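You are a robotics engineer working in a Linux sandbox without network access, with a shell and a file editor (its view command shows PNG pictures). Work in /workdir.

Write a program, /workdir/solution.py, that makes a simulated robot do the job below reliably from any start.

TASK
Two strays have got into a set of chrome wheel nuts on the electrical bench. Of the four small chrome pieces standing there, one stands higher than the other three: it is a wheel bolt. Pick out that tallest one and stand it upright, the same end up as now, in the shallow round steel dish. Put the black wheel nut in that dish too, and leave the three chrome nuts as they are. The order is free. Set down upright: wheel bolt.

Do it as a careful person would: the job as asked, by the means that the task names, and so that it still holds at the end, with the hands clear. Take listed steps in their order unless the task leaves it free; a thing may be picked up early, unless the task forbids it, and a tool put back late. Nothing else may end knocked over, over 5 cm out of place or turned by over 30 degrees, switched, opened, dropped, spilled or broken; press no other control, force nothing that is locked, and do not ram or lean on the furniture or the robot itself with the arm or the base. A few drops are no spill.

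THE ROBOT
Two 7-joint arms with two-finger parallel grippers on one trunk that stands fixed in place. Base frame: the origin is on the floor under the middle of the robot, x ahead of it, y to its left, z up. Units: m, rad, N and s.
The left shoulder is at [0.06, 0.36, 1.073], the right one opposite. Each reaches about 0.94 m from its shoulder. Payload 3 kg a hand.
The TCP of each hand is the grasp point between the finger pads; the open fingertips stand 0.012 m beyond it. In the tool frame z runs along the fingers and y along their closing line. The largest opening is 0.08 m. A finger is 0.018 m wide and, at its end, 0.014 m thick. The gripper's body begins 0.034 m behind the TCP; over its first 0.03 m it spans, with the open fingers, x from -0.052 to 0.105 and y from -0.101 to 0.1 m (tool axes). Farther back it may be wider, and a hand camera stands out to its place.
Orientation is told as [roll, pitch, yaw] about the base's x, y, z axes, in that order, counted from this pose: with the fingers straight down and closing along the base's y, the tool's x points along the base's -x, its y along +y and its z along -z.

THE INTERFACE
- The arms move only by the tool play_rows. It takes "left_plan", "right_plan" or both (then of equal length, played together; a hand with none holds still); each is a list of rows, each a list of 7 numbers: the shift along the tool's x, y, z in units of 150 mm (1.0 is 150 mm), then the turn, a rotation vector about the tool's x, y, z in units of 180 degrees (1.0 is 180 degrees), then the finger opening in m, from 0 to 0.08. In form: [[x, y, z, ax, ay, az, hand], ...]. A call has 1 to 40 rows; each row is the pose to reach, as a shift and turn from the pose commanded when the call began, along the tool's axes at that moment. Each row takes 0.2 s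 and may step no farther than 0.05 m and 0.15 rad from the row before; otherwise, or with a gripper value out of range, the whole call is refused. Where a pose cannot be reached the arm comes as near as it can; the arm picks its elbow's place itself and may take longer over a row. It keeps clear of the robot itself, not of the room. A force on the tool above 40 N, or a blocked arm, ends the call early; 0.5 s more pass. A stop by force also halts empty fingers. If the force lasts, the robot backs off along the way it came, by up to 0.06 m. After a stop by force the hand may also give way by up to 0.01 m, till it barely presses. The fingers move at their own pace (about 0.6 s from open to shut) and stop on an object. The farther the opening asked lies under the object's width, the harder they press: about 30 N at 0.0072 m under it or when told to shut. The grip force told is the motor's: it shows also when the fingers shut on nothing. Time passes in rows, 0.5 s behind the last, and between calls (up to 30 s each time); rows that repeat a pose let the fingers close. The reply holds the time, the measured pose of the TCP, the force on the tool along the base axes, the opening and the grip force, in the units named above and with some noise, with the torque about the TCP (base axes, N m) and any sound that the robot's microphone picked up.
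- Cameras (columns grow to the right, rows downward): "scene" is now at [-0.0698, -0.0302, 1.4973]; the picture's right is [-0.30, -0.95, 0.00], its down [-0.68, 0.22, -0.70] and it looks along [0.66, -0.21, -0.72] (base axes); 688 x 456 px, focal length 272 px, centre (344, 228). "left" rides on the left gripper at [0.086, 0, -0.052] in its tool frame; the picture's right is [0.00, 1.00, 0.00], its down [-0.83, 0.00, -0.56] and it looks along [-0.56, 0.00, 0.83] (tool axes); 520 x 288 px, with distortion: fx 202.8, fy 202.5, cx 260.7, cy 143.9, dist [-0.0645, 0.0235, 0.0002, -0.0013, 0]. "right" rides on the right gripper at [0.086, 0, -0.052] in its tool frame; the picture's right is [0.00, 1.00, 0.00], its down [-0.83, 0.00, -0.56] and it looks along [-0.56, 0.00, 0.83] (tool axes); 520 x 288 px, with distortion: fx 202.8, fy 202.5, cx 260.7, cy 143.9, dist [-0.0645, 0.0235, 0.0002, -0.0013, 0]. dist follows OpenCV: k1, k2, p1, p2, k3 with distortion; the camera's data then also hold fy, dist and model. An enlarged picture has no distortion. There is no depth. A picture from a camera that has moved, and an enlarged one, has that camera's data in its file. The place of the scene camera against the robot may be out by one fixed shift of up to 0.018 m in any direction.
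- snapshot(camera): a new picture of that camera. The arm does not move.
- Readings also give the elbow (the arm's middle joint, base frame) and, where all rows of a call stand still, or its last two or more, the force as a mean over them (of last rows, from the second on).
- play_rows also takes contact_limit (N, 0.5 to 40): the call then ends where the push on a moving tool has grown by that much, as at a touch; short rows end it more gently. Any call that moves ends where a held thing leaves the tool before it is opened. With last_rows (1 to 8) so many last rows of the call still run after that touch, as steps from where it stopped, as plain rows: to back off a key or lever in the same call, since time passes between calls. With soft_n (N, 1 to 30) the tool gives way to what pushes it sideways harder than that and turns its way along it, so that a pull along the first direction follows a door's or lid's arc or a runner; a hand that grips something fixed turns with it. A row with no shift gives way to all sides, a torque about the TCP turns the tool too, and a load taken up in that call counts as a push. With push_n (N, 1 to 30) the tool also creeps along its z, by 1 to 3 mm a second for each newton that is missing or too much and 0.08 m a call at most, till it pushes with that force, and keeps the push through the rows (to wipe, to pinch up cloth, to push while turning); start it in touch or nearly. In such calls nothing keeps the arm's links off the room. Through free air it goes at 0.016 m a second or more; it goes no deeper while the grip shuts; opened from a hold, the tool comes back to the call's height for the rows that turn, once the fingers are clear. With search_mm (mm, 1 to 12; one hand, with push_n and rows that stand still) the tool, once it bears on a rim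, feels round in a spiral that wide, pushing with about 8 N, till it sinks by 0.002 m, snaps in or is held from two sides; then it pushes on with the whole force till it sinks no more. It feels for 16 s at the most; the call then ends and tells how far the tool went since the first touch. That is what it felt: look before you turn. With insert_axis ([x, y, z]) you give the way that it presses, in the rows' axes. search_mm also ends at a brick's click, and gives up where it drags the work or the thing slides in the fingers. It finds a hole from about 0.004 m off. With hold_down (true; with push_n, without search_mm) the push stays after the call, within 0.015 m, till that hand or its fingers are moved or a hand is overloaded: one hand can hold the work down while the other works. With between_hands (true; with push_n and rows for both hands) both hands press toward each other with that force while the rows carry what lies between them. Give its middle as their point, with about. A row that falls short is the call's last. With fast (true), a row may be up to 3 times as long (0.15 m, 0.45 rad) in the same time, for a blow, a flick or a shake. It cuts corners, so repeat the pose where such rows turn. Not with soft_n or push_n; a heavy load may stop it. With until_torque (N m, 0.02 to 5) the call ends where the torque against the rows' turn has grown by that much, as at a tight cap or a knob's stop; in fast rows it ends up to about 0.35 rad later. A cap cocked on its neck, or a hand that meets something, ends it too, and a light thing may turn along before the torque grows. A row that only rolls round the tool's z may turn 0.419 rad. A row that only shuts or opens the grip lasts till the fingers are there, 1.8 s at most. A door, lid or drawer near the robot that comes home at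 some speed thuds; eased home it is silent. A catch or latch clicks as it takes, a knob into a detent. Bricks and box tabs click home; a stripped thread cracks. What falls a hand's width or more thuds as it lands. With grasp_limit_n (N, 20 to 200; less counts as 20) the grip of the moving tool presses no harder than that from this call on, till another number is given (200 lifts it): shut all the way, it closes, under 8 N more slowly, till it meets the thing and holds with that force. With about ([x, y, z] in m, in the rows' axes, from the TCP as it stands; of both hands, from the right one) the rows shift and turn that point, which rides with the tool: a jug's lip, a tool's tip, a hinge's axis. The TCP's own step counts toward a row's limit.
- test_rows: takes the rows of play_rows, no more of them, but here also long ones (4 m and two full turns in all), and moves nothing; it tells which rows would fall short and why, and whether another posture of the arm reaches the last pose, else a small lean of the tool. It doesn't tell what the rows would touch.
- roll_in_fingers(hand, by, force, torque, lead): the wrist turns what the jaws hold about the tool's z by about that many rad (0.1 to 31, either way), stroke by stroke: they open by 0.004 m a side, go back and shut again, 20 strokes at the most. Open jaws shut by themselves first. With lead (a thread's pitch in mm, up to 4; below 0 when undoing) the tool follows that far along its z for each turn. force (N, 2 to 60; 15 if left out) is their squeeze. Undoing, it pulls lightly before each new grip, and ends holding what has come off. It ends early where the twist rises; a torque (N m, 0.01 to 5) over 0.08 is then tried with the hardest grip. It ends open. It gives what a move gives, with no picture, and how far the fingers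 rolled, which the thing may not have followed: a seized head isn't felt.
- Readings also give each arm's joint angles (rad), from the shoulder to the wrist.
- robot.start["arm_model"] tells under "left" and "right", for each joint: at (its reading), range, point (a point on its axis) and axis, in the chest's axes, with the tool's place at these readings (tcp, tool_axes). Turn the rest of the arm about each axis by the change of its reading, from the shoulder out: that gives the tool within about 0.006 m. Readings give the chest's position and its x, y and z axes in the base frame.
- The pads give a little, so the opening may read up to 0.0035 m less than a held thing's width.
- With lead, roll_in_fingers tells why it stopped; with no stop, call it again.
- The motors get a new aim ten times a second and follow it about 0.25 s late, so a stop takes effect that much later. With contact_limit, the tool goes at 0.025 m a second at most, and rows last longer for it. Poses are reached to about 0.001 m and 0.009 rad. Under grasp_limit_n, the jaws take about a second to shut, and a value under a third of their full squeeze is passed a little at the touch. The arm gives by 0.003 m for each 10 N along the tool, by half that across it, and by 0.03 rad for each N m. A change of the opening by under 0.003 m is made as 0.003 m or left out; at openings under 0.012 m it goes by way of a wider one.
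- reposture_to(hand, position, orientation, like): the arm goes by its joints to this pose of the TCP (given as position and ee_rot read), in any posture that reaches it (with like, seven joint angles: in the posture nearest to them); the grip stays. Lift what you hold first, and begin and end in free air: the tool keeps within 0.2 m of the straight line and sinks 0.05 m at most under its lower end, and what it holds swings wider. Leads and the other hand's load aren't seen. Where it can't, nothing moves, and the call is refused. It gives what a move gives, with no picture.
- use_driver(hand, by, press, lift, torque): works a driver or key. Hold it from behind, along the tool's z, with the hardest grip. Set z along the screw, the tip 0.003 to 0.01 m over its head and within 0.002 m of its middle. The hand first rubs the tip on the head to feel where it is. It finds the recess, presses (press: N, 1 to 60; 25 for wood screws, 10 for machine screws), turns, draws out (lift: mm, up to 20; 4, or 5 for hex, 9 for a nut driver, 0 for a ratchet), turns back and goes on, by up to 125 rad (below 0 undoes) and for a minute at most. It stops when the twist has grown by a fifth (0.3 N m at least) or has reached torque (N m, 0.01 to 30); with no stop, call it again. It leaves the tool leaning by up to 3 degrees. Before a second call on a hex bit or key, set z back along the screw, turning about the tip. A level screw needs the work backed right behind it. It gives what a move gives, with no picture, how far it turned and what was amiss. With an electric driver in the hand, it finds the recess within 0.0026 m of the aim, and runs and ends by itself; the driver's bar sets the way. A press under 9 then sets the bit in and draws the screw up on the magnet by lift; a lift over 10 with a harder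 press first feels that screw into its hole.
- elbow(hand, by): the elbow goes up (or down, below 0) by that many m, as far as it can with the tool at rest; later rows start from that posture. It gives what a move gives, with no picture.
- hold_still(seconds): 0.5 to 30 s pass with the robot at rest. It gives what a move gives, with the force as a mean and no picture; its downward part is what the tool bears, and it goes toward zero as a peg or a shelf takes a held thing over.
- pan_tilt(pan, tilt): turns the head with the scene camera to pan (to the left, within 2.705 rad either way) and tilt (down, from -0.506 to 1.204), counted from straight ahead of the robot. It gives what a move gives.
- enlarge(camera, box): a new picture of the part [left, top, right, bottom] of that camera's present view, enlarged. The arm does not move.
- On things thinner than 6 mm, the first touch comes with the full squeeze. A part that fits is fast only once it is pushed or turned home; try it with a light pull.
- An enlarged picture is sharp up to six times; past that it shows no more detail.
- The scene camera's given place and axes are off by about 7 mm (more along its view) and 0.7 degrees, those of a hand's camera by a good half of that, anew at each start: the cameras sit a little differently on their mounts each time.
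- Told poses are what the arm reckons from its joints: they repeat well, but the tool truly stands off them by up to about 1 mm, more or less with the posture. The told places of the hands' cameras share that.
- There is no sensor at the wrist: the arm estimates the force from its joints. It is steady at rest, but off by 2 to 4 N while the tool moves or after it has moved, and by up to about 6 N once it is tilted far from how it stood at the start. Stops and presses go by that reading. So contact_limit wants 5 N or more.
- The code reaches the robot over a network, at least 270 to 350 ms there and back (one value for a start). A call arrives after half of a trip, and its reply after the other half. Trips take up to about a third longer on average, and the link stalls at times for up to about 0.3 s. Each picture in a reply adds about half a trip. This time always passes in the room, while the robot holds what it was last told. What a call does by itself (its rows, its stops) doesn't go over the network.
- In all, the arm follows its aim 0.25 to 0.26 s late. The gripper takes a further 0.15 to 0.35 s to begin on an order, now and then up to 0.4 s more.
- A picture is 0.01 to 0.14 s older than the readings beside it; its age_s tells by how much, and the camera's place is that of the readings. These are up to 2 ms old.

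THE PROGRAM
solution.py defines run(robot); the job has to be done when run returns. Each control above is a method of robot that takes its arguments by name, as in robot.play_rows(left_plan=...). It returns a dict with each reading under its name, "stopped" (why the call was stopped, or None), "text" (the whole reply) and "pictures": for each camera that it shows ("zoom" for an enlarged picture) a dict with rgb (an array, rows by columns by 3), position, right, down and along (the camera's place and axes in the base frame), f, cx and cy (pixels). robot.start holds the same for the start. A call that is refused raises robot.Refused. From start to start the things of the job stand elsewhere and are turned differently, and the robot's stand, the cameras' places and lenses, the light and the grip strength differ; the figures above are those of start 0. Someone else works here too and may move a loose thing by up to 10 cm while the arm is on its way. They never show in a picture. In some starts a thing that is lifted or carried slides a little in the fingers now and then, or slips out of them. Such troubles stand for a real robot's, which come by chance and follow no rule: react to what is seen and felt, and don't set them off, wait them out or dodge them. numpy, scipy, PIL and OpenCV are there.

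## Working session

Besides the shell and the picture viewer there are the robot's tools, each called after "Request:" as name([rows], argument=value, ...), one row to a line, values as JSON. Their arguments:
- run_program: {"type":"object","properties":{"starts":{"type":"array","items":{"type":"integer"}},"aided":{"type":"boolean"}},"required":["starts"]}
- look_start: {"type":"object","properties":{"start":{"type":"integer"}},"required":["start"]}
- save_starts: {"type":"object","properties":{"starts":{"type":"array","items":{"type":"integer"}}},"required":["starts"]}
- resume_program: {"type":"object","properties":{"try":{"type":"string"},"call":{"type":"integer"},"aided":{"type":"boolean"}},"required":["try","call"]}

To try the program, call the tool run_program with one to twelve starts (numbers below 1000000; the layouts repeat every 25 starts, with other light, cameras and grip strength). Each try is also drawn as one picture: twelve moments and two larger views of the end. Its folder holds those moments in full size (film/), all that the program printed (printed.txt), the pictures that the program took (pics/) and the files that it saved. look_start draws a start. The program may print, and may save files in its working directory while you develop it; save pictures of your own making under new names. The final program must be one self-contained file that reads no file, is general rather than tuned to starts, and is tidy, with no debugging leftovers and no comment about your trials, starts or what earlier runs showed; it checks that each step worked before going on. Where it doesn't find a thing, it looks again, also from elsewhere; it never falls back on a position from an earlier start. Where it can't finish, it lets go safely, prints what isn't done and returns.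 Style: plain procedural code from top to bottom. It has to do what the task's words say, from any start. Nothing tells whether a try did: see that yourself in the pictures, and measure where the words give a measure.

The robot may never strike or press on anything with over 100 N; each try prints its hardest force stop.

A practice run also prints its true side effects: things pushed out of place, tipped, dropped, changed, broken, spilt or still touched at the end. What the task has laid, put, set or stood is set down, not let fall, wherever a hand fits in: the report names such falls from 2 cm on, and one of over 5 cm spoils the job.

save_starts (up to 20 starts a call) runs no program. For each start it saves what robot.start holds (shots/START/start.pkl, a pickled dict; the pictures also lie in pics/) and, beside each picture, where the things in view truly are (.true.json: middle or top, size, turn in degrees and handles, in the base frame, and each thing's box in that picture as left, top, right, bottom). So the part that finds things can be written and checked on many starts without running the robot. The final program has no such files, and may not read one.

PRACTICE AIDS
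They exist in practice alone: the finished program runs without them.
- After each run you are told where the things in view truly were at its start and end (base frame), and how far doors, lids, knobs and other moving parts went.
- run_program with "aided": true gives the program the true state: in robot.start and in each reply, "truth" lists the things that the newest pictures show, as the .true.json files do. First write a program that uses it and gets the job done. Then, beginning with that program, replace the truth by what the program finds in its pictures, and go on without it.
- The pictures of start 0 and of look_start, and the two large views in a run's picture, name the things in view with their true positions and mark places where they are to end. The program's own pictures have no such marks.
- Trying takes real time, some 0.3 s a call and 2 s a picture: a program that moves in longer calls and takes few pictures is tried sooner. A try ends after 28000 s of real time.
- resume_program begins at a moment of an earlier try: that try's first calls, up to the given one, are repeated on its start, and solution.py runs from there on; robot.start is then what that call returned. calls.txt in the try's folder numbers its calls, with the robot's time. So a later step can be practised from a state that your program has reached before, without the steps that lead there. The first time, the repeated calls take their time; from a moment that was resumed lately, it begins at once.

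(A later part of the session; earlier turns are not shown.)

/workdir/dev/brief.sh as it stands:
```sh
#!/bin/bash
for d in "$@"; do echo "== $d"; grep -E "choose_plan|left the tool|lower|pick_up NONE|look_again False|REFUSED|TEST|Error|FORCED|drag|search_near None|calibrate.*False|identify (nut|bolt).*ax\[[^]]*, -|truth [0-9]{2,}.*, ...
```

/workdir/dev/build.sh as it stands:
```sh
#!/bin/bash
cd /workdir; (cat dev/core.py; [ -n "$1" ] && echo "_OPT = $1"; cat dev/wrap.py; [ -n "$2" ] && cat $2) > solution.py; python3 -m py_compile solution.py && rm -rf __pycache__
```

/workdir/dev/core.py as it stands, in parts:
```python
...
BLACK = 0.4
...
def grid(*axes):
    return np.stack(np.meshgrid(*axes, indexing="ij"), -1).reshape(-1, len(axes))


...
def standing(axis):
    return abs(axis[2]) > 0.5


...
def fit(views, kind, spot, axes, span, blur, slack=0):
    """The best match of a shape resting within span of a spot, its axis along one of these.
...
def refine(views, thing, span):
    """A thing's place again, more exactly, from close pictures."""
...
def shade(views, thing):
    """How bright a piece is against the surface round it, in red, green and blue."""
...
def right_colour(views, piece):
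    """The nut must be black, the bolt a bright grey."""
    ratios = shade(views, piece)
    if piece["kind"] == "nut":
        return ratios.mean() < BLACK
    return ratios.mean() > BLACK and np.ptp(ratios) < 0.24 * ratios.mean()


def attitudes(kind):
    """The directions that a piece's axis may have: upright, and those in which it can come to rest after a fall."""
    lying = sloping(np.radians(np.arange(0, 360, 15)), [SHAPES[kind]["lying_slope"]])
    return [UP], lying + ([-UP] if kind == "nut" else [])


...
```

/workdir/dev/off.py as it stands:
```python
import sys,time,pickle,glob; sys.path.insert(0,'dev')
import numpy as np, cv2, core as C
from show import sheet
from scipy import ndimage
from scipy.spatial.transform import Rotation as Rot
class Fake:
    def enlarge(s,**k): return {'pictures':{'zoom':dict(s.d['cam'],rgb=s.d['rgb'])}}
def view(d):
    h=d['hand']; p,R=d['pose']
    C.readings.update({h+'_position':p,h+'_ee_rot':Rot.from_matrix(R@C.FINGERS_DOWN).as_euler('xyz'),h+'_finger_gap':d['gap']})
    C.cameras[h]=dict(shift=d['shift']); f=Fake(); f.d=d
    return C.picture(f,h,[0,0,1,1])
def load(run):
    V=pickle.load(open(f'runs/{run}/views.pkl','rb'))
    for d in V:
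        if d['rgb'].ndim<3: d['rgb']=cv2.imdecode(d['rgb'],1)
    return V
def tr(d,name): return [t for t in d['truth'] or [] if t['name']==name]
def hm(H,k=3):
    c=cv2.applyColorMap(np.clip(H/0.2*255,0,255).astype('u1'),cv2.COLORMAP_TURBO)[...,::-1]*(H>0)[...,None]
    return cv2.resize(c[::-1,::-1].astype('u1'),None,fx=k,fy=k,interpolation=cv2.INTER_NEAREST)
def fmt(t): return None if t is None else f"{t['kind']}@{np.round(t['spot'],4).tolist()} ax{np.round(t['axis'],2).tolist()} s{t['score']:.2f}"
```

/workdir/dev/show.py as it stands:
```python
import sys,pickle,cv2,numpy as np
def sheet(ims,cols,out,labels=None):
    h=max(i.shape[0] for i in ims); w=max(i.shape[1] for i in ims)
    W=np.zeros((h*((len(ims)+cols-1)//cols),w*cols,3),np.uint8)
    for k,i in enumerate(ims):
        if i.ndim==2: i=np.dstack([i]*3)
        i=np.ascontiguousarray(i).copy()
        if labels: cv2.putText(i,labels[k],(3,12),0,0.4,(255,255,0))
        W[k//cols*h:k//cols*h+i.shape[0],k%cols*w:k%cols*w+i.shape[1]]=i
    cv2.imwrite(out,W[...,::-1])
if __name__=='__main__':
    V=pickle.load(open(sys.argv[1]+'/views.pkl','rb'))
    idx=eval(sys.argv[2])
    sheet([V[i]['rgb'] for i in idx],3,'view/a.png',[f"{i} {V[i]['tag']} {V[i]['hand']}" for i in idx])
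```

```bash
cd /workdir && cat > /tmp/q6.py <<'E'
import sys; sys.path.insert(0,'/workdir/dev')
from off import *
import multiprocessing as mp
def job(run):
    V=load(run); out=[]; i=0
    while i+2<len(V):
        if not all(V[i+k]['tag'] in('confirm','inspect_dish') for k in range(3)): i+=1; continue
        W=[view(V[i+k]) for k in range(3)]; tag=V[i]['tag']; i+=3
        P=[]
        for w in W:
            h,wd=w['grey'].shape; d=np.r_[(np.array([wd/2,h/2])-w['centre'])/w['f'],1]@w['axes']; P.append(w['eye']+d*(0.88-w['eye'][2])/d[2])
        sp=np.r_[np.median(P,0)[:2],0.86]
        T=[t for k in range(3) for t in tr(V[i-3+k],'black wheel nut')]
        near=T and np.hypot(*(np.array(T[0]['centre'][:2])-sp[:2]))<0.05
        state='none' if not near else 'lying' if 50<T[0]['tilt']<130 else 'up'
        seeds=[sp] if tag=='confirm' else sp+C.grid([-0.026,0,0.026],[-0.026,0,0.026],[0.014])
        r=[]
        for ax in [C.UP],C.attitudes('nut')[1][:-1]:
            p=max((C.fit(W,'nut',s,ax,0.014,0.0012) for s in seeds),key=lambda p:p['score']); p=C.refine(W,p,0.004)
            r+=[round(float(p['score']),2),round(float(C.shade(W,p).mean()),2)]
        out.append((state,tag,*r,run,i-3))
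    return out
if __name__=='__main__':
    runs=['016_start56','017_start53','018_start53','020_start56','014_start29','014_start32','014_start30','014_start33','014_start25','021_start77','021_start79','021_start85']
    R=sum(mp.Pool(2).map(job,runs,1),[])
    print('none: by lying score',[r[2:6] for r in sorted([r for r in R if r[0]=='none'],key=lambda r:-r[4])[:10]])
    print('none: upright fits>0.5 darkest',[r[2:6] for r in sorted([r for r in R if r[0]=='none' and r[2]>0.5],key=lambda r:r[3])[:10]])
    print('up: by lying score',[r[2:6] for r in sorted([r for r in R if r[0]=='up'],key=lambda r:-r[4])[:5]])
    print('lying',[r[2:6] for r in R if r[0]=='lying'])
E
OMP_NUM_THREADS=1 python /tmp/q6.py
```

```text
none: by lying score [(0.38, 1.04, 0.63, 0.73), (0.4, 1.01, 0.61, 0.69), (0.44, 1.18, 0.6, 0.8), (0.37, 0.91, 0.6, 0.71), (0.27, 0.81, 0.6, 0.77), (0.26, 0.85, 0.59, 0.77), (0.39, 1.01, 0.59, 0.75), (0.28, 0.9, 0.58, 0.9), (0.26, 0.91, 0.57, 0.85), (0.34, 1.13, 0.55, 0.74)]
none: upright fits>0.5 darkest [(0.63, 0.7, 0.33, 0.56), (0.62, 0.73, 0.28, 0.95), (0.61, 0.73, 0.3, 0.62), (0.64, 0.76, 0.27, 0.63), (0.63, 0.76, 0.28, 0.71), (0.65, 0.76, 0.28, 0.68), (0.65, 0.76, 0.29, 0.75), (0.64, 0.77, 0.45, 0.9), (0.67, 0.78, 0.32, 0.66), (0.64, 0.78, 0.26, 0.63)]
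up: by lying score [(0.88, 0.27, 0.52, 0.39), (0.88, 0.22, 0.5, 0.38), (0.91, 0.25, 0.48, 0.25), (0.86, 0.28, 0.46, 0.25), (0.88, 0.28, 0.46, 0.26)]
lying [(0.27, 0.34, 0.91, 0.36), (0.32, 0.4, 0.79, 0.37), (0.43, 0.8, 0.82, 0.37), (0.27, 0.34, 0.92, 0.34), (0.24, 0.38, 0.92, 0.34), (0.34, 0.34, 0.78, 0.28), (0.35, 0.35, 0.76, 0.29), (0.35, 0.38, 0.9, 0.39), (0.31, 0.31, 0.72, 0.32), (0.31, 0.34, 0.72, 0.32), (0.31, 0.32, 0.72, 0.33), (0.49, 0.7, 0.75, 0.33), (0.35, 0.32, 1.03, 0.31), (0.33, 0.31, 0.82, 0.27), (0.44, 0.72, 0.77, 0.29), (0.31, 0.33, 0.88, 0.35), (0.38, 0.3, 0.9, 0.31), (0.36, 0.32, 0.85, 0.31), (0.41, 0.8, 0.83, 0.31)]
```

```bash
cd /workdir && python - <<'E'
s=open('dev/core.py').read()
def rep(a,b,n=1):
    global s
    assert s.count(a)==n,(a,s.count(a)); s=s.replace(a,b)
rep('''    """The nut must be black, the bolt a bright grey."""''','''    """The nut must be black, but for the gleam on its flats when it lies; the bolt must be a bright grey."""''')
rep('''        return ratios.mean() < BLACK
''','''        return ratios.mean() < BLACK + (0 if standing(piece["axis"]) else 0.16)
''')
open('dev/core.py','w').write(s)
E
dev/build.sh "{'set':{'MAX_STEPS':14,'MAX_SURVEYS':1},'drop':{'bolt':'dish'}}" dev/x_drop.py
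```

```text
(no output)
```

Request:
run_program(starts=[76,77,79,80,85,84], aided=true)

```text
start 76: the program ran to its end; ended at 472 s after 225 calls; force stops 0; side effects: none; picture: runs/022_start76/film.png
truly, at the start (base frame, m): wheel bolt middle [0.729, 0.293, 0.884], turned -117.0 degrees; top dish top [0.753, -0.17, 0.874], turned -148.0 degrees; black wheel nut middle [0.72, -0.328, 0.875], turned 143.0 degrees; chrome wheel nut middle [0.713, 0.25, 0.875], turned 0.0 degrees; chrome wheel nut middle [0.713, 0.15, 0.875], turned 0.0 degrees; steel parts dish middle [0.753, -0.17, 0.885], turned -148.0 degrees; chrome wheel nut middle [0.713, -0.05, 0.875], turned 0.0 degrees
truly, at the end (base frame, m): wheel bolt middle [0.741, -0.159, 0.898], turned -118.0 degrees; top dish top [0.753, -0.17, 0.874], turned -148.0 degrees; black wheel nut middle [0.766, -0.184, 0.889], turned 173.0 degrees; rusty long bolt middle [0.79, 0.585, 0.87], turned -90.0 degrees; rusty long bolt middle [0.847, 0.585, 0.87], turned -84.0 degrees; chrome wheel nut middle [0.713, 0.25, 0.875], turned 0.0 degrees; red charger clip middle [0.885, -0.62, 0.871], turned -90.0 degrees
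truly, parts that move: blast guard turns from 0 (shut) to 100 (open) degrees: -0 at the start, -0 to -0 on the way, -0 at the end; grinder stop key slides from 0 (shut) to 4 (open) mm: -0 at the start, -0 to -0 on the way, -0 at the end; grinder wheels turns from 0 (shut) to 360 (open) degrees: 0 at the start, 0 to 0 on the way, 0 at the end; grinder start key slides from 0 (shut) to 4 (open) mm: -0 at the start, -0 to -0 on the way, -0 at the end; fluid tester probe slides from 0 (shut) to 70 (open) mm: 0 at the start, 0 to 0 on the way, 0 at the end; bulbs drawer slides from 0 (shut) to 374 (open) mm: 0 at the start, 0 to 0 on the way, 0 at the end; hand tools drawer slides from 0 (shut) to 374 (open) mm: 0 at the start, 0 to 0 on the way, 0 at the end; spark plugs drawer slides from 0 (shut) to 374 (open) mm: 0 at the start, 0 to 0 on the way, 0 at the end

start 77: the program ran to its end; ended at 265 s after 145 calls; force stops 0; side effects: wheel bolt tipped; wheel bolt was dropped, not set down; wheel bolt was let fall 7 cm into its place; picture: runs/022_start77/film.png
truly, at the start (base frame, m): wheel bolt middle [0.77, 0.198, 0.884], turned 113.0 degrees; top dish top [0.77, 0.015, 0.874], turned 92.0 degrees; black wheel nut middle [0.736, -0.1, 0.875], turned 0.0 degrees; chrome wheel nut middle [0.677, 0.3, 0.875], turned 0.0 degrees; chrome wheel nut middle [0.677, 0.2, 0.875], turned 0.0 degrees; brake fluid sample jar middle [0.86, -0.27, 0.915], turned -90.0 degrees; sample cup middle [0.84, -0.15, 0.89], turned 0.0 degrees; chrome wheel nut middle [0.677, 0.0, 0.875], turned 0.0 degrees; sooty spark plug middle [0.84, 0.255, 0.907], turned 0.0 degrees; sooty spark plug middle [0.84, 0.2, 0.907], turned 0.0 degrees; fluid tester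 probe middle [1.03, -0.15, 1.042], slid to 0.0 (shut 0.0, open 0.07); steel parts dish middle [0.77, 0.015, 0.885], turned 92.0 degrees; new spark plug middle [0.84, 0.145, 0.907], turned 0.0 degrees
truly, at the end (base frame, m): wheel bolt middle [0.743, 0.031, 0.882], turned -37.0 degrees; top dish top [0.77, 0.015, 0.874], turned 92.0 degrees; black wheel nut middle [0.779, 0.013, 0.889], turned -29.0 degrees; rusty long bolt middle [0.74, 0.635, 0.87], turned -90.0 degrees; chrome wheel nut middle [0.677, 0.3, 0.875], turned 0.0 degrees; rusty long bolt middle [0.797, 0.635, 0.87], turned -84.0 degrees; red charger clip middle [0.835, -0.57, 0.871], turned -90.0 degrees; motorcycle battery middle [0.84, -0.7, 0.919], turned -90.0 degrees; degreaser dab can middle [0.89, 0.41, 0.897], turned -90.0 degrees; grinder stop key middle [0.933, 0.605, 0.905], slid to -0.0 (shut 0.0, open 0.004); chrome wheel nut middle [0.677, 0.2, 0.875], turned 0.0 degrees
truly, parts that move: fluid tester probe slides from 0 (shut) to 70 (open) mm: 0 at the start, 0 to 0 on the way, 0 at the end; blast guard turns from 0 (shut) to 100 (open) degrees: -0 at the start, -0 to -0 on the way, -0 at the end; plug blast key slides from 0 (shut) to 4 (open) mm: -0 at the start, -0 to -0 on the way, -0 at the end; grinder stop key slides from 0 (shut) to 4 (open) mm: -0 at the start, -0 to -0 on the way, -0 at the end; grinder wheels turns from 0 (shut) to 360 (open) degrees: 0 at the start, 0 to 0 on the way, 0 at the end; plug spark key slides from 0 (shut) to 4 (open) mm: -0 at the start, -0 to -0 on the way, -0 at the end; fluid test key slides from 0 (shut) to 4 (open) mm: -0 at the start, -0 to -0 on the way, -0 at the end; bulbs drawer slides from 0 (shut) to 374 (open) mm: 0 at the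 start, 0 to 0 on the way, 0 at the end
Not done: the wheel bolt was not seen set down in the dish as asked.

start 79: the program ran to its end; ended at 914 s after 419 calls; force stops 0; side effects: wheel bolt tipped; picture: runs/022_start79/film.png
truly, at the start (base frame, m): wheel bolt middle [0.76, 0.273, 0.884], turned -48.0 degrees; top dish top [0.821, -0.027, 0.874], turned 17.0 degrees; black wheel nut middle [0.763, 0.122, 0.875], turned -175.0 degrees; chrome wheel nut middle [0.7, 0.3, 0.875], turned 0.0 degrees; chrome wheel nut middle [0.7, 0.2, 0.875], turned 0.0 degrees; sooty spark plug middle [0.89, 0.255, 0.907], turned 0.0 degrees; sooty spark plug middle [0.89, 0.2, 0.907], turned 0.0 degrees; new spark plug middle [0.89, 0.145, 0.907], turned 0.0 degrees; spark plug stand middle [0.89, 0.2, 0.871], turned -90.0 degrees; chrome wheel nut middle [0.7, 0.0, 0.875], turned 0.0 degrees; degreaser dab can middle [0.94, 0.41, 0.897], turned -90.0 degrees
truly, at the end (base frame, m): wheel bolt middle [0.789, -0.212, 0.868], turned -112.0 degrees; top dish top [0.819, -0.032, 0.874], turned 12.0 degrees; black wheel nut middle [0.836, -0.018, 0.889], turned -179.0 degrees; rusty long bolt middle [0.79, 0.635, 0.87], turned -90.0 degrees; chrome wheel nut middle [0.7, 0.3, 0.875], turned 0.0 degrees; rusty long bolt middle [0.847, 0.635, 0.87], turned -84.0 degrees; red charger clip middle [0.885, -0.57, 0.871], turned -90.0 degrees; motorcycle battery middle [0.89, -0.7, 0.919], turned -90.0 degrees
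truly, parts that move: blast guard turns from 0 (shut) to 100 (open) degrees: -0 at the start, -0 to -0 on the way, -0 at the end; grinder stop key slides from 0 (shut) to 4 (open) mm: -0 at the start, -0 to -0 on the way, -0 at the end; grinder wheels turns from 0 (shut) to 360 (open) degrees: 0 at the start, 0 to 0 on the way, 0 at the end; grinder start key slides from 0 (shut) to 4 (open) mm: -0 at the start, -0 to -0 on the way, -0 at the end; plug spark key slides from 0 (shut) to 4 (open) mm: -0 at the start, -0 to -0 on the way, -0 at the end; fluid tester probe slides from 0 (shut) to 70 (open) mm: 0 at the start, 0 to 0 on the way, 0 at the end; fluid test key slides from 0 (shut) to 4 (open) mm: -0 at the start, -0 to -0 on the way, -0 at the end; bulbs drawer slides from 0 (shut) to 374 (open) mm: 0 at the start, 0 to 0 on the way, 0 at the end
Not done: the wheel bolt was not seen set down in the dish as asked.

start 80: the program ran to its end; ended at 382 s after 196 calls; force stops 0; side effects: wheel bolt was dropped, not set down; wheel bolt was let fall 6 cm into its place; picture: runs/022_start80/film.png
truly, at the start (base frame, m): wheel bolt middle [0.644, -0.071, 0.884], turned 150.0 degrees; top dish top [0.763, -0.037, 0.874], turned -4.0 degrees; black wheel nut middle [0.612, -0.297, 0.875], turned 144.0 degrees; chrome wheel nut middle [0.67, 0.17, 0.875], turned 0.0 degrees; chrome wheel nut middle [0.67, 0.27, 0.875], turned 0.0 degrees; sooty spark plug middle [0.79, 0.2, 0.907], turned 0.0 degrees; new spark plug middle [0.79, 0.145, 0.907], turned 0.0 degrees; sooty spark plug middle [0.79, 0.255, 0.907], turned 0.0 degrees; spark plug stand middle [0.79, 0.2, 0.871], turned -90.0 degrees; chrome wheel nut middle [0.67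, -0.03, 0.875], turned 0.0 degrees; steel parts dish middle [0.763, -0.037, 0.885], turned -4.0 degrees; brake fluid sample jar middle [0.81, -0.27, 0.915], turned -90.0 degrees; sample cup middle [0.79, -0.15, 0.89], turned 0.0 degrees; degreaser dab can middle [0.84, 0.41, 0.897], turned -90.0 degrees; blast guard middle [0.959, 0.28, 0.997], turned to -0.0 degrees (shut 0.0, open 100.0)
truly, at the end (base frame, m): wheel bolt middle [0.724, -0.024, 0.899], turned 60.0 degrees; top dish top [0.763, -0.037, 0.874], turned -4.0 degrees; black wheel nut middle [0.787, -0.053, 0.889], turned 109.0 degrees; rusty long bolt middle [0.69, 0.635, 0.87], turned -90.0 degrees; red charger clip middle [0.785, -0.57, 0.871], turned -90.0 degrees; rusty long bolt middle [0.747, 0.635, 0.87], turned -84.0 degrees; motorcycle battery middle [0.79, -0.7, 0.919], turned -90.0 degrees; degreaser dab can middle [0.84, 0.41, 0.897], turned -90.0 degrees; chrome wheel nut middle [0.67, 0.27, 0.875], turned 0.0 degrees; grinder stop key middle [0.883, 0.605, 0.905], slid to -0.0 (shut 0.0, open 0.004); grinder start key middle [0.883, 0.655, 0.905], slid to -0.0 (shut 0.0, open 0.004); grinder wheels middle [0.97, 0.63, 1.01], turned to 0.0 degrees (shut 0.0, open 360.0); brake fluid sample jar middle [0.81, -0.27, 0.915], turned -90.0 degrees; sooty spark plug middle [0.79, 0.255, 0.907], turned 0.0 degrees
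truly, parts that move: blast guard turns from 0 (shut) to 100 (open) degrees: -0 at the start, -0 to -0 on the way, -0 at the end; grinder wheels turns from 0 (shut) to 360 (open) degrees: 0 at the start, 0 to 0 on the way, 0 at the end; grinder stop key slides from 0 (shut) to 4 (open) mm: -0 at the start, -0 to -0 on the way, -0 at the end; grinder start key slides from 0 (shut) to 4 (open) mm: -0 at the start, -0 to -0 on the way, -0 at the end; plug spark key slides from 0 (shut) to 4 (open) mm: -0 at the start, -0 to -0 on the way, -0 at the end; fluid tester probe slides from 0 (shut) to 70 (open) mm: 0 at the start, 0 to 0 on the way, 0 at the end; bulbs drawer slides from 0 (shut) to 374 (open) mm: 0 at the start, 0 to 0 on the way, 0 at the end; hand tools drawer slides from 0 (shut) to 374 (open) mm: 0 at the start, 0 to 0 on the way, 0 at the end
Not done: the wheel bolt was not seen set down in the dish as asked.

start 85: the program ran to its end; ended at 289 s after 146 calls; force stops 0; side effects: wheel bolt tipped; wheel bolt was dropped, not set down; wheel bolt was let fall 5 cm into its place; picture: runs/022_start85/film.png
truly, at the start (base frame, m): wheel bolt middle [0.652, 0.108, 0.884], turned 140.0 degrees; top dish top [0.799, -0.059, 0.874], turned 172.0 degrees; black wheel nut middle [0.613, -0.086, 0.875], turned -157.0 degrees; chrome wheel nut middle [0.67, 0.176, 0.875], turned 0.0 degrees; chrome wheel nut middle [0.67, 0.276, 0.875], turned 0.0 degrees; sample cup middle [0.79, -0.2, 0.89], turned 0.0 degrees; brake fluid sample jar middle [0.81, -0.32, 0.915], turned -90.0 degrees; sooty spark plug middle [0.79, 0.15, 0.907], turned 0.0 degrees; chrome wheel nut middle [0.67, -0.024, 0.875], turned 0.0 degrees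; sooty spark plug middle [0.79, 0.205, 0.907], turned 0.0 degrees; new spark plug middle [0.79, 0.095, 0.907], turned 0.0 degrees; spark plug stand middle [0.79, 0.15, 0.871], turned -90.0 degrees; steel parts dish middle [0.799, -0.059, 0.885], turned 172.0 degrees; fluid tester probe middle [0.98, -0.2, 1.042], slid to 0.0 (shut 0.0, open 0.07); degreaser dab can middle [0.84, 0.36, 0.897], turned -90.0 degrees
truly, at the end (base frame, m): wheel bolt middle [0.773, -0.058, 0.882], turned -56.0 degrees; top dish top [0.799, -0.059, 0.874], turned 172.0 degrees; black wheel nut middle [0.812, -0.047, 0.889], turned -140.0 degrees; rusty long bolt middle [0.69, 0.585, 0.87], turned -90.0 degrees; rusty long bolt middle [0.747, 0.585, 0.87], turned -84.0 degrees; red charger clip middle [0.785, -0.62, 0.871], turned -90.0 degrees; grinder stop key middle [0.883, 0.555, 0.905], slid to -0.0 (shut 0.0, open 0.004); chrome wheel nut middle [0.67, 0.276, 0.875], turned 0.0 degrees; brake fluid sample jar middle [0.81, -0.32, 0.915], turned -90.0 degrees; motorcycle battery middle [0.79, -0.75, 0.919], turned -90.0 degrees; grinder start key middle [0.883, 0.605, 0.905], slid to -0.0 (shut 0.0, open 0.004); degreaser dab can middle [0.84, 0.36, 0.897], turned -90.0 degrees; grinder wheels middle [0.97, 0.58, 1.01], turned to 0.0 degrees (shut 0.0, open 360.0)
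truly, parts that move: fluid tester probe slides from 0 (shut) to 70 (open) mm: 0 at the start, 0 to 0 on the way, 0 at the end; blast guard turns from 0 (shut) to 100 (open) degrees: -0 at the start, -0 to -0 on the way, -0 at the end; grinder wheels turns from 0 (shut) to 360 (open) degrees: 0 at the start, 0 to 0 on the way, 0 at the end; grinder stop key slides from 0 (shut) to 4 (open) mm: -0 at the start, -0 to -0 on the way, -0 at the end; grinder start key slides from 0 (shut) to 4 (open) mm: -0 at the start, -0 to -0 on the way, -0 at the end; plug spark key slides from 0 (shut) to 4 (open) mm: -0 at the start, -0 to -0 on the way, -0 at the end; fluid test key slides from 0 (shut) to 4 (open) mm: -0 at the start, -0 to -0 on the way, -0 at the end; bulbs drawer slides from 0 (shut) to 374 (open) mm: 0 at the start, 0 to 0 on the way, 0 at the end
Not done: the wheel bolt was not seen set down in the dish as asked.

start 84: the program ran to its end; ended at 391 s after 198 calls; force stops 0; side effects: wheel bolt tipped; wheel bolt was dropped, not set down; wheel bolt was let fall 6 cm into its place; picture: runs/022_start84/film.png
truly, at the start (base frame, m): wheel bolt middle [0.68, 0.211, 0.884], turned 90.0 degrees; top dish top [0.822, -0.019, 0.874], turned 174.0 degrees; black wheel nut middle [0.692, -0.224, 0.875], turned 156.0 degrees; brake fluid sample jar middle [0.86, -0.32, 0.915], turned -90.0 degrees; chrome wheel nut middle [0.653, 0.25, 0.875], turned 0.0 degrees; sample cup middle [0.84, -0.2, 0.89], turned 0.0 degrees; chrome wheel nut middle [0.653, 0.15, 0.875], turned 0.0 degrees; chrome wheel nut middle [0.653, -0.05, 0.875], turned 0.0 degrees; sooty spark plug middle [0.84, 0.205, 0.907], turned 0.0 degrees; sooty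 spark plug middle [0.84, 0.15, 0.907], turned 0.0 degrees; fluid tester probe middle [1.03, -0.2, 1.042], slid to 0.0 (shut 0.0, open 0.07); steel parts dish middle [0.822, -0.019, 0.885], turned 174.0 degrees; degreaser dab can middle [0.89, 0.36, 0.897], turned -90.0 degrees; new spark plug middle [0.84, 0.095, 0.907], turned 0.0 degrees
truly, at the end (base frame, m): wheel bolt middle [0.797, -0.01, 0.882], turned 20.0 degrees; top dish top [0.821, -0.02, 0.874], turned 173.0 degrees; black wheel nut middle [0.84, 0.001, 0.889], turned 127.0 degrees; rusty long bolt middle [0.74, 0.585, 0.87], turned -90.0 degrees; rusty long bolt middle [0.797, 0.585, 0.87], turned -84.0 degrees; red charger clip middle [0.835, -0.62, 0.871], turned -90.0 degrees; chrome wheel nut middle [0.653, 0.25, 0.875], turned 0.0 degrees; motorcycle battery middle [0.84, -0.75, 0.919], turned -90.0 degrees; brake fluid sample jar middle [0.86, -0.32, 0.915], turned -90.0 degrees; grinder stop key middle [0.933, 0.555, 0.905], slid to -0.0 (shut 0.0, open 0.004); degreaser dab can middle [0.89, 0.36, 0.897], turned -90.0 degrees; grinder start key middle [0.933, 0.605, 0.905], slid to -0.0 (shut 0.0, open 0.004)
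truly, parts that move: fluid tester probe slides from 0 (shut) to 70 (open) mm: 0 at the start, 0 to 0 on the way, 0 at the end; blast guard turns from 0 (shut) to 100 (open) degrees: -0 at the start, -0 to -0 on the way, -0 at the end; grinder stop key slides from 0 (shut) to 4 (open) mm: -0 at the start, -0 to -0 on the way, -0 at the end; grinder wheels turns from 0 (shut) to 360 (open) degrees: 0 at the start, 0 to 0 on the way, 0 at the end; plug blast key slides from 0 (shut) to 4 (open) mm: -0 at the start, -0 to -0 on the way, -0 at the end; grinder start key slides from 0 (shut) to 4 (open) mm: -0 at the start, -0 to -0 on the way, -0 at the end; plug spark key slides from 0 (shut) to 4 (open) mm: -0 at the start, -0 to -0 on the way, -0 at the end; fluid test key slides from 0 (shut) to 4 (open) mm: -0 at the start, -0 to -0 on the way, -0 at the end
Not done: the wheel bolt was not seen set down in the dish as asked.
```

```bash
cd /workdir && W=1800 dev/brief.sh runs/022_*
```

```text
== runs/022_start76
nut dish right L 0.0 0.0 room 44.0 12.8 v34|lower True dz -0.1|bolt dish left L -0.349 -0.349 room 22.6 11.6 v40|DROP bolt|truth 43 wheel bolt ([0.731, -0.168, 0.882], 96)|id bolt@[0.7326, -0.1688, 0.874] ax[0.73, -0.68, -0.1] s0.48|bolt shift right grip 0.012/0.0 L 0.0 0.0 room 3.3 27.9 v45|lower True dz 0.6|truth 48 wheel bolt ([0.784, -0.36, 0.868], 96)|id bolt@[0.7828, -0.3616] ax[-1.0, 0.0, -0.1] s0.69|bolt stand right grip 0.012/0.0 L -0.873 0.798 room 3.3 1.8 v53|lower True dz -0.1|bolt dish right L -0.262 -0.262 room 38.7 14.9 v61|lower True dz 0.1|

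== runs/022_start77
nut dish right L -0.349 -0.349 room 18.7 12.2 v34|lower True dz 0.4|bolt dish left L -0.349 -0.349 room 23.1 10.7 v40|DROP bolt|truth 43 wheel bolt ([0.743, 0.031, 0.882], 96)|id bolt@[0.7416, 0.0291, 0.874] ax[-0.61, -0.79, -0.1] s0.39|NONE bolt@[0.7416, 0.0291, 0.874] ax[-0.61, -0.79, -0.1] s0.39 v45|

== runs/022_start79
nut dish left L -0.436 -0.436 room 28.4 6.5 v34|row 6 (left hand) SLIP|nut dish left L -0.436 -0.436 room 29.5 6.5 v45|row 6 (left hand) SLIP|nut dish right L -0.349 -0.349 room 14.0 11.4 v56|lower True dz 0.6|bolt dish left L -0.349 -0.349 room 28.9 12.5 v62|row 13 (left hand) SLIP|bolt dish left L -0.349 -0.349 room 33.1 12.5 v70|DROP bolt|truth 73 wheel bolt ([0.815, -0.051, 0.882], 96)|id bolt@[0.8147, -0.0484, 0.874] ax[-0.83, 0.55, -0.1] s0.58|bolt shift right grip 0.012/0.0 L -0.175 -0.175 room -3.7 15.4 v75|pick_up NONE v76|truth 77 wheel bolt ([0.814, -0.052, 0.882], 96)|id bolt@[0.814, -0.0497, 0.874] ax[-0.81, 0.58, -0.1] s0.56|bolt shift right grip 0.012/0.0 L 0.175 0.175 room -3.7 29.8 v79|pick_up NONE v80|truth 81 wheel bolt ([0.812, -0.054, 0.882], 96)|id bolt@[0.8126, -0.0511, 0.874] ax[-0.79, 0.6, -0.1] s0.58|bolt shift right grip 0.012/0.0 L -0.175 -0.175 room -3.7 22.4 v83|truth 85 wheel bolt ([0.81, -0.056, 0.882], 97)|row 6 (right hand) SLIP|truth 86 wheel bolt ([0.795, -0.033, 0.882], 96)|id bolt@[0.7957, -0.0308, 0.874] ax[-0.86, 0.5, -0.1] s0.44|bolt shift right grip -0.018/0.5 L -0.175 -0.175 room -3.7 19.9 v88|pick_up NONE v89|id bolt@[0.7964, -0.0308, 0.874] ax[-0.86, 0.5, -0.1] s0.45|bolt shift right grip -0.018/0.0 L -0.524 -0.524 room -3.9 27.5 v92|pick_up NONE v93|id bolt@[0.7957, -0.0308, 0.874] ax[-0.84, 0.53, -0.1] s0.44|bolt shift left grip -0.018/0.0 L -0.349 -0.349 room -1.9 12.2 v96|pick_up NONE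 v97|id bolt@[0.7957, -0.0308, 0.874] ax[-0.84, 0.53, -0.1] s0.46|bolt shift right grip -0.018/0.0 L 0.524 0.524 room -3.4 11.6 v100|pick_up NONE v101|id bolt@[0.7964, -0.0308, 0.874] ax[-0.84, 0.53, -0.1] s0.45|bolt shift right grip -0.018/0.5 L 0.175 0.175 room -3.1 28.1 v104|truth 106 wheel bolt ([0.794, -0.035, 0.883], 96)|row 4 (right ha

== runs/022_start80
nut dish right L -0.175 -0.175 room 56.3 12.0 v34|lower True dz -0.5|bolt dish left L -0.262 -0.262 room 20.3 13.2 v40|row 7 (left hand) SLIP|bolt dish right L -0.262 -0.262 room 14.4 12.7 v51|DROP bolt|truth 54 wheel bolt ([0.724, -0.024, 0.899], 32)|search_near None v65|look_again False v65|

== runs/022_start84
nut dish right L -0.349 -0.349 room 48.2 11.5 v34|pick_up NONE v35|nut dish right L -0.349 -0.349 room 36.9 11.4 v41|lower True dz -0.2|bolt dish left L -0.349 -0.349 room 20.9 12.5 v47|DROP bolt|truth 50 wheel bolt ([0.804, -0.02, 0.882], 96)|id bolt@[0.8041, -0.0201, 0.874] ax[-0.93, 0.35, -0.1] s0.43|bolt shift right grip 0.012/0.0 L -0.175 -0.175 room -3.9 16.2 v52|truth 54 wheel bolt ([0.801, -0.022, 0.883], 100)|row 7 (right hand) SLIP|truth 55 wheel bolt ([0.797, -0.01, 0.882], 96)|search_near None v63|look_again False v63|

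== runs/022_start85
nut dish right L -0.262 -0.262 room 43.6 8.8 v34|lower True dz 0.3|bolt dish right L -0.262 -0.262 room 33.1 13.7 v40|DROP bolt|truth 43 wheel bolt ([0.773, -0.058, 0.882], 96)|search_near None v48|look_again False v48|
```

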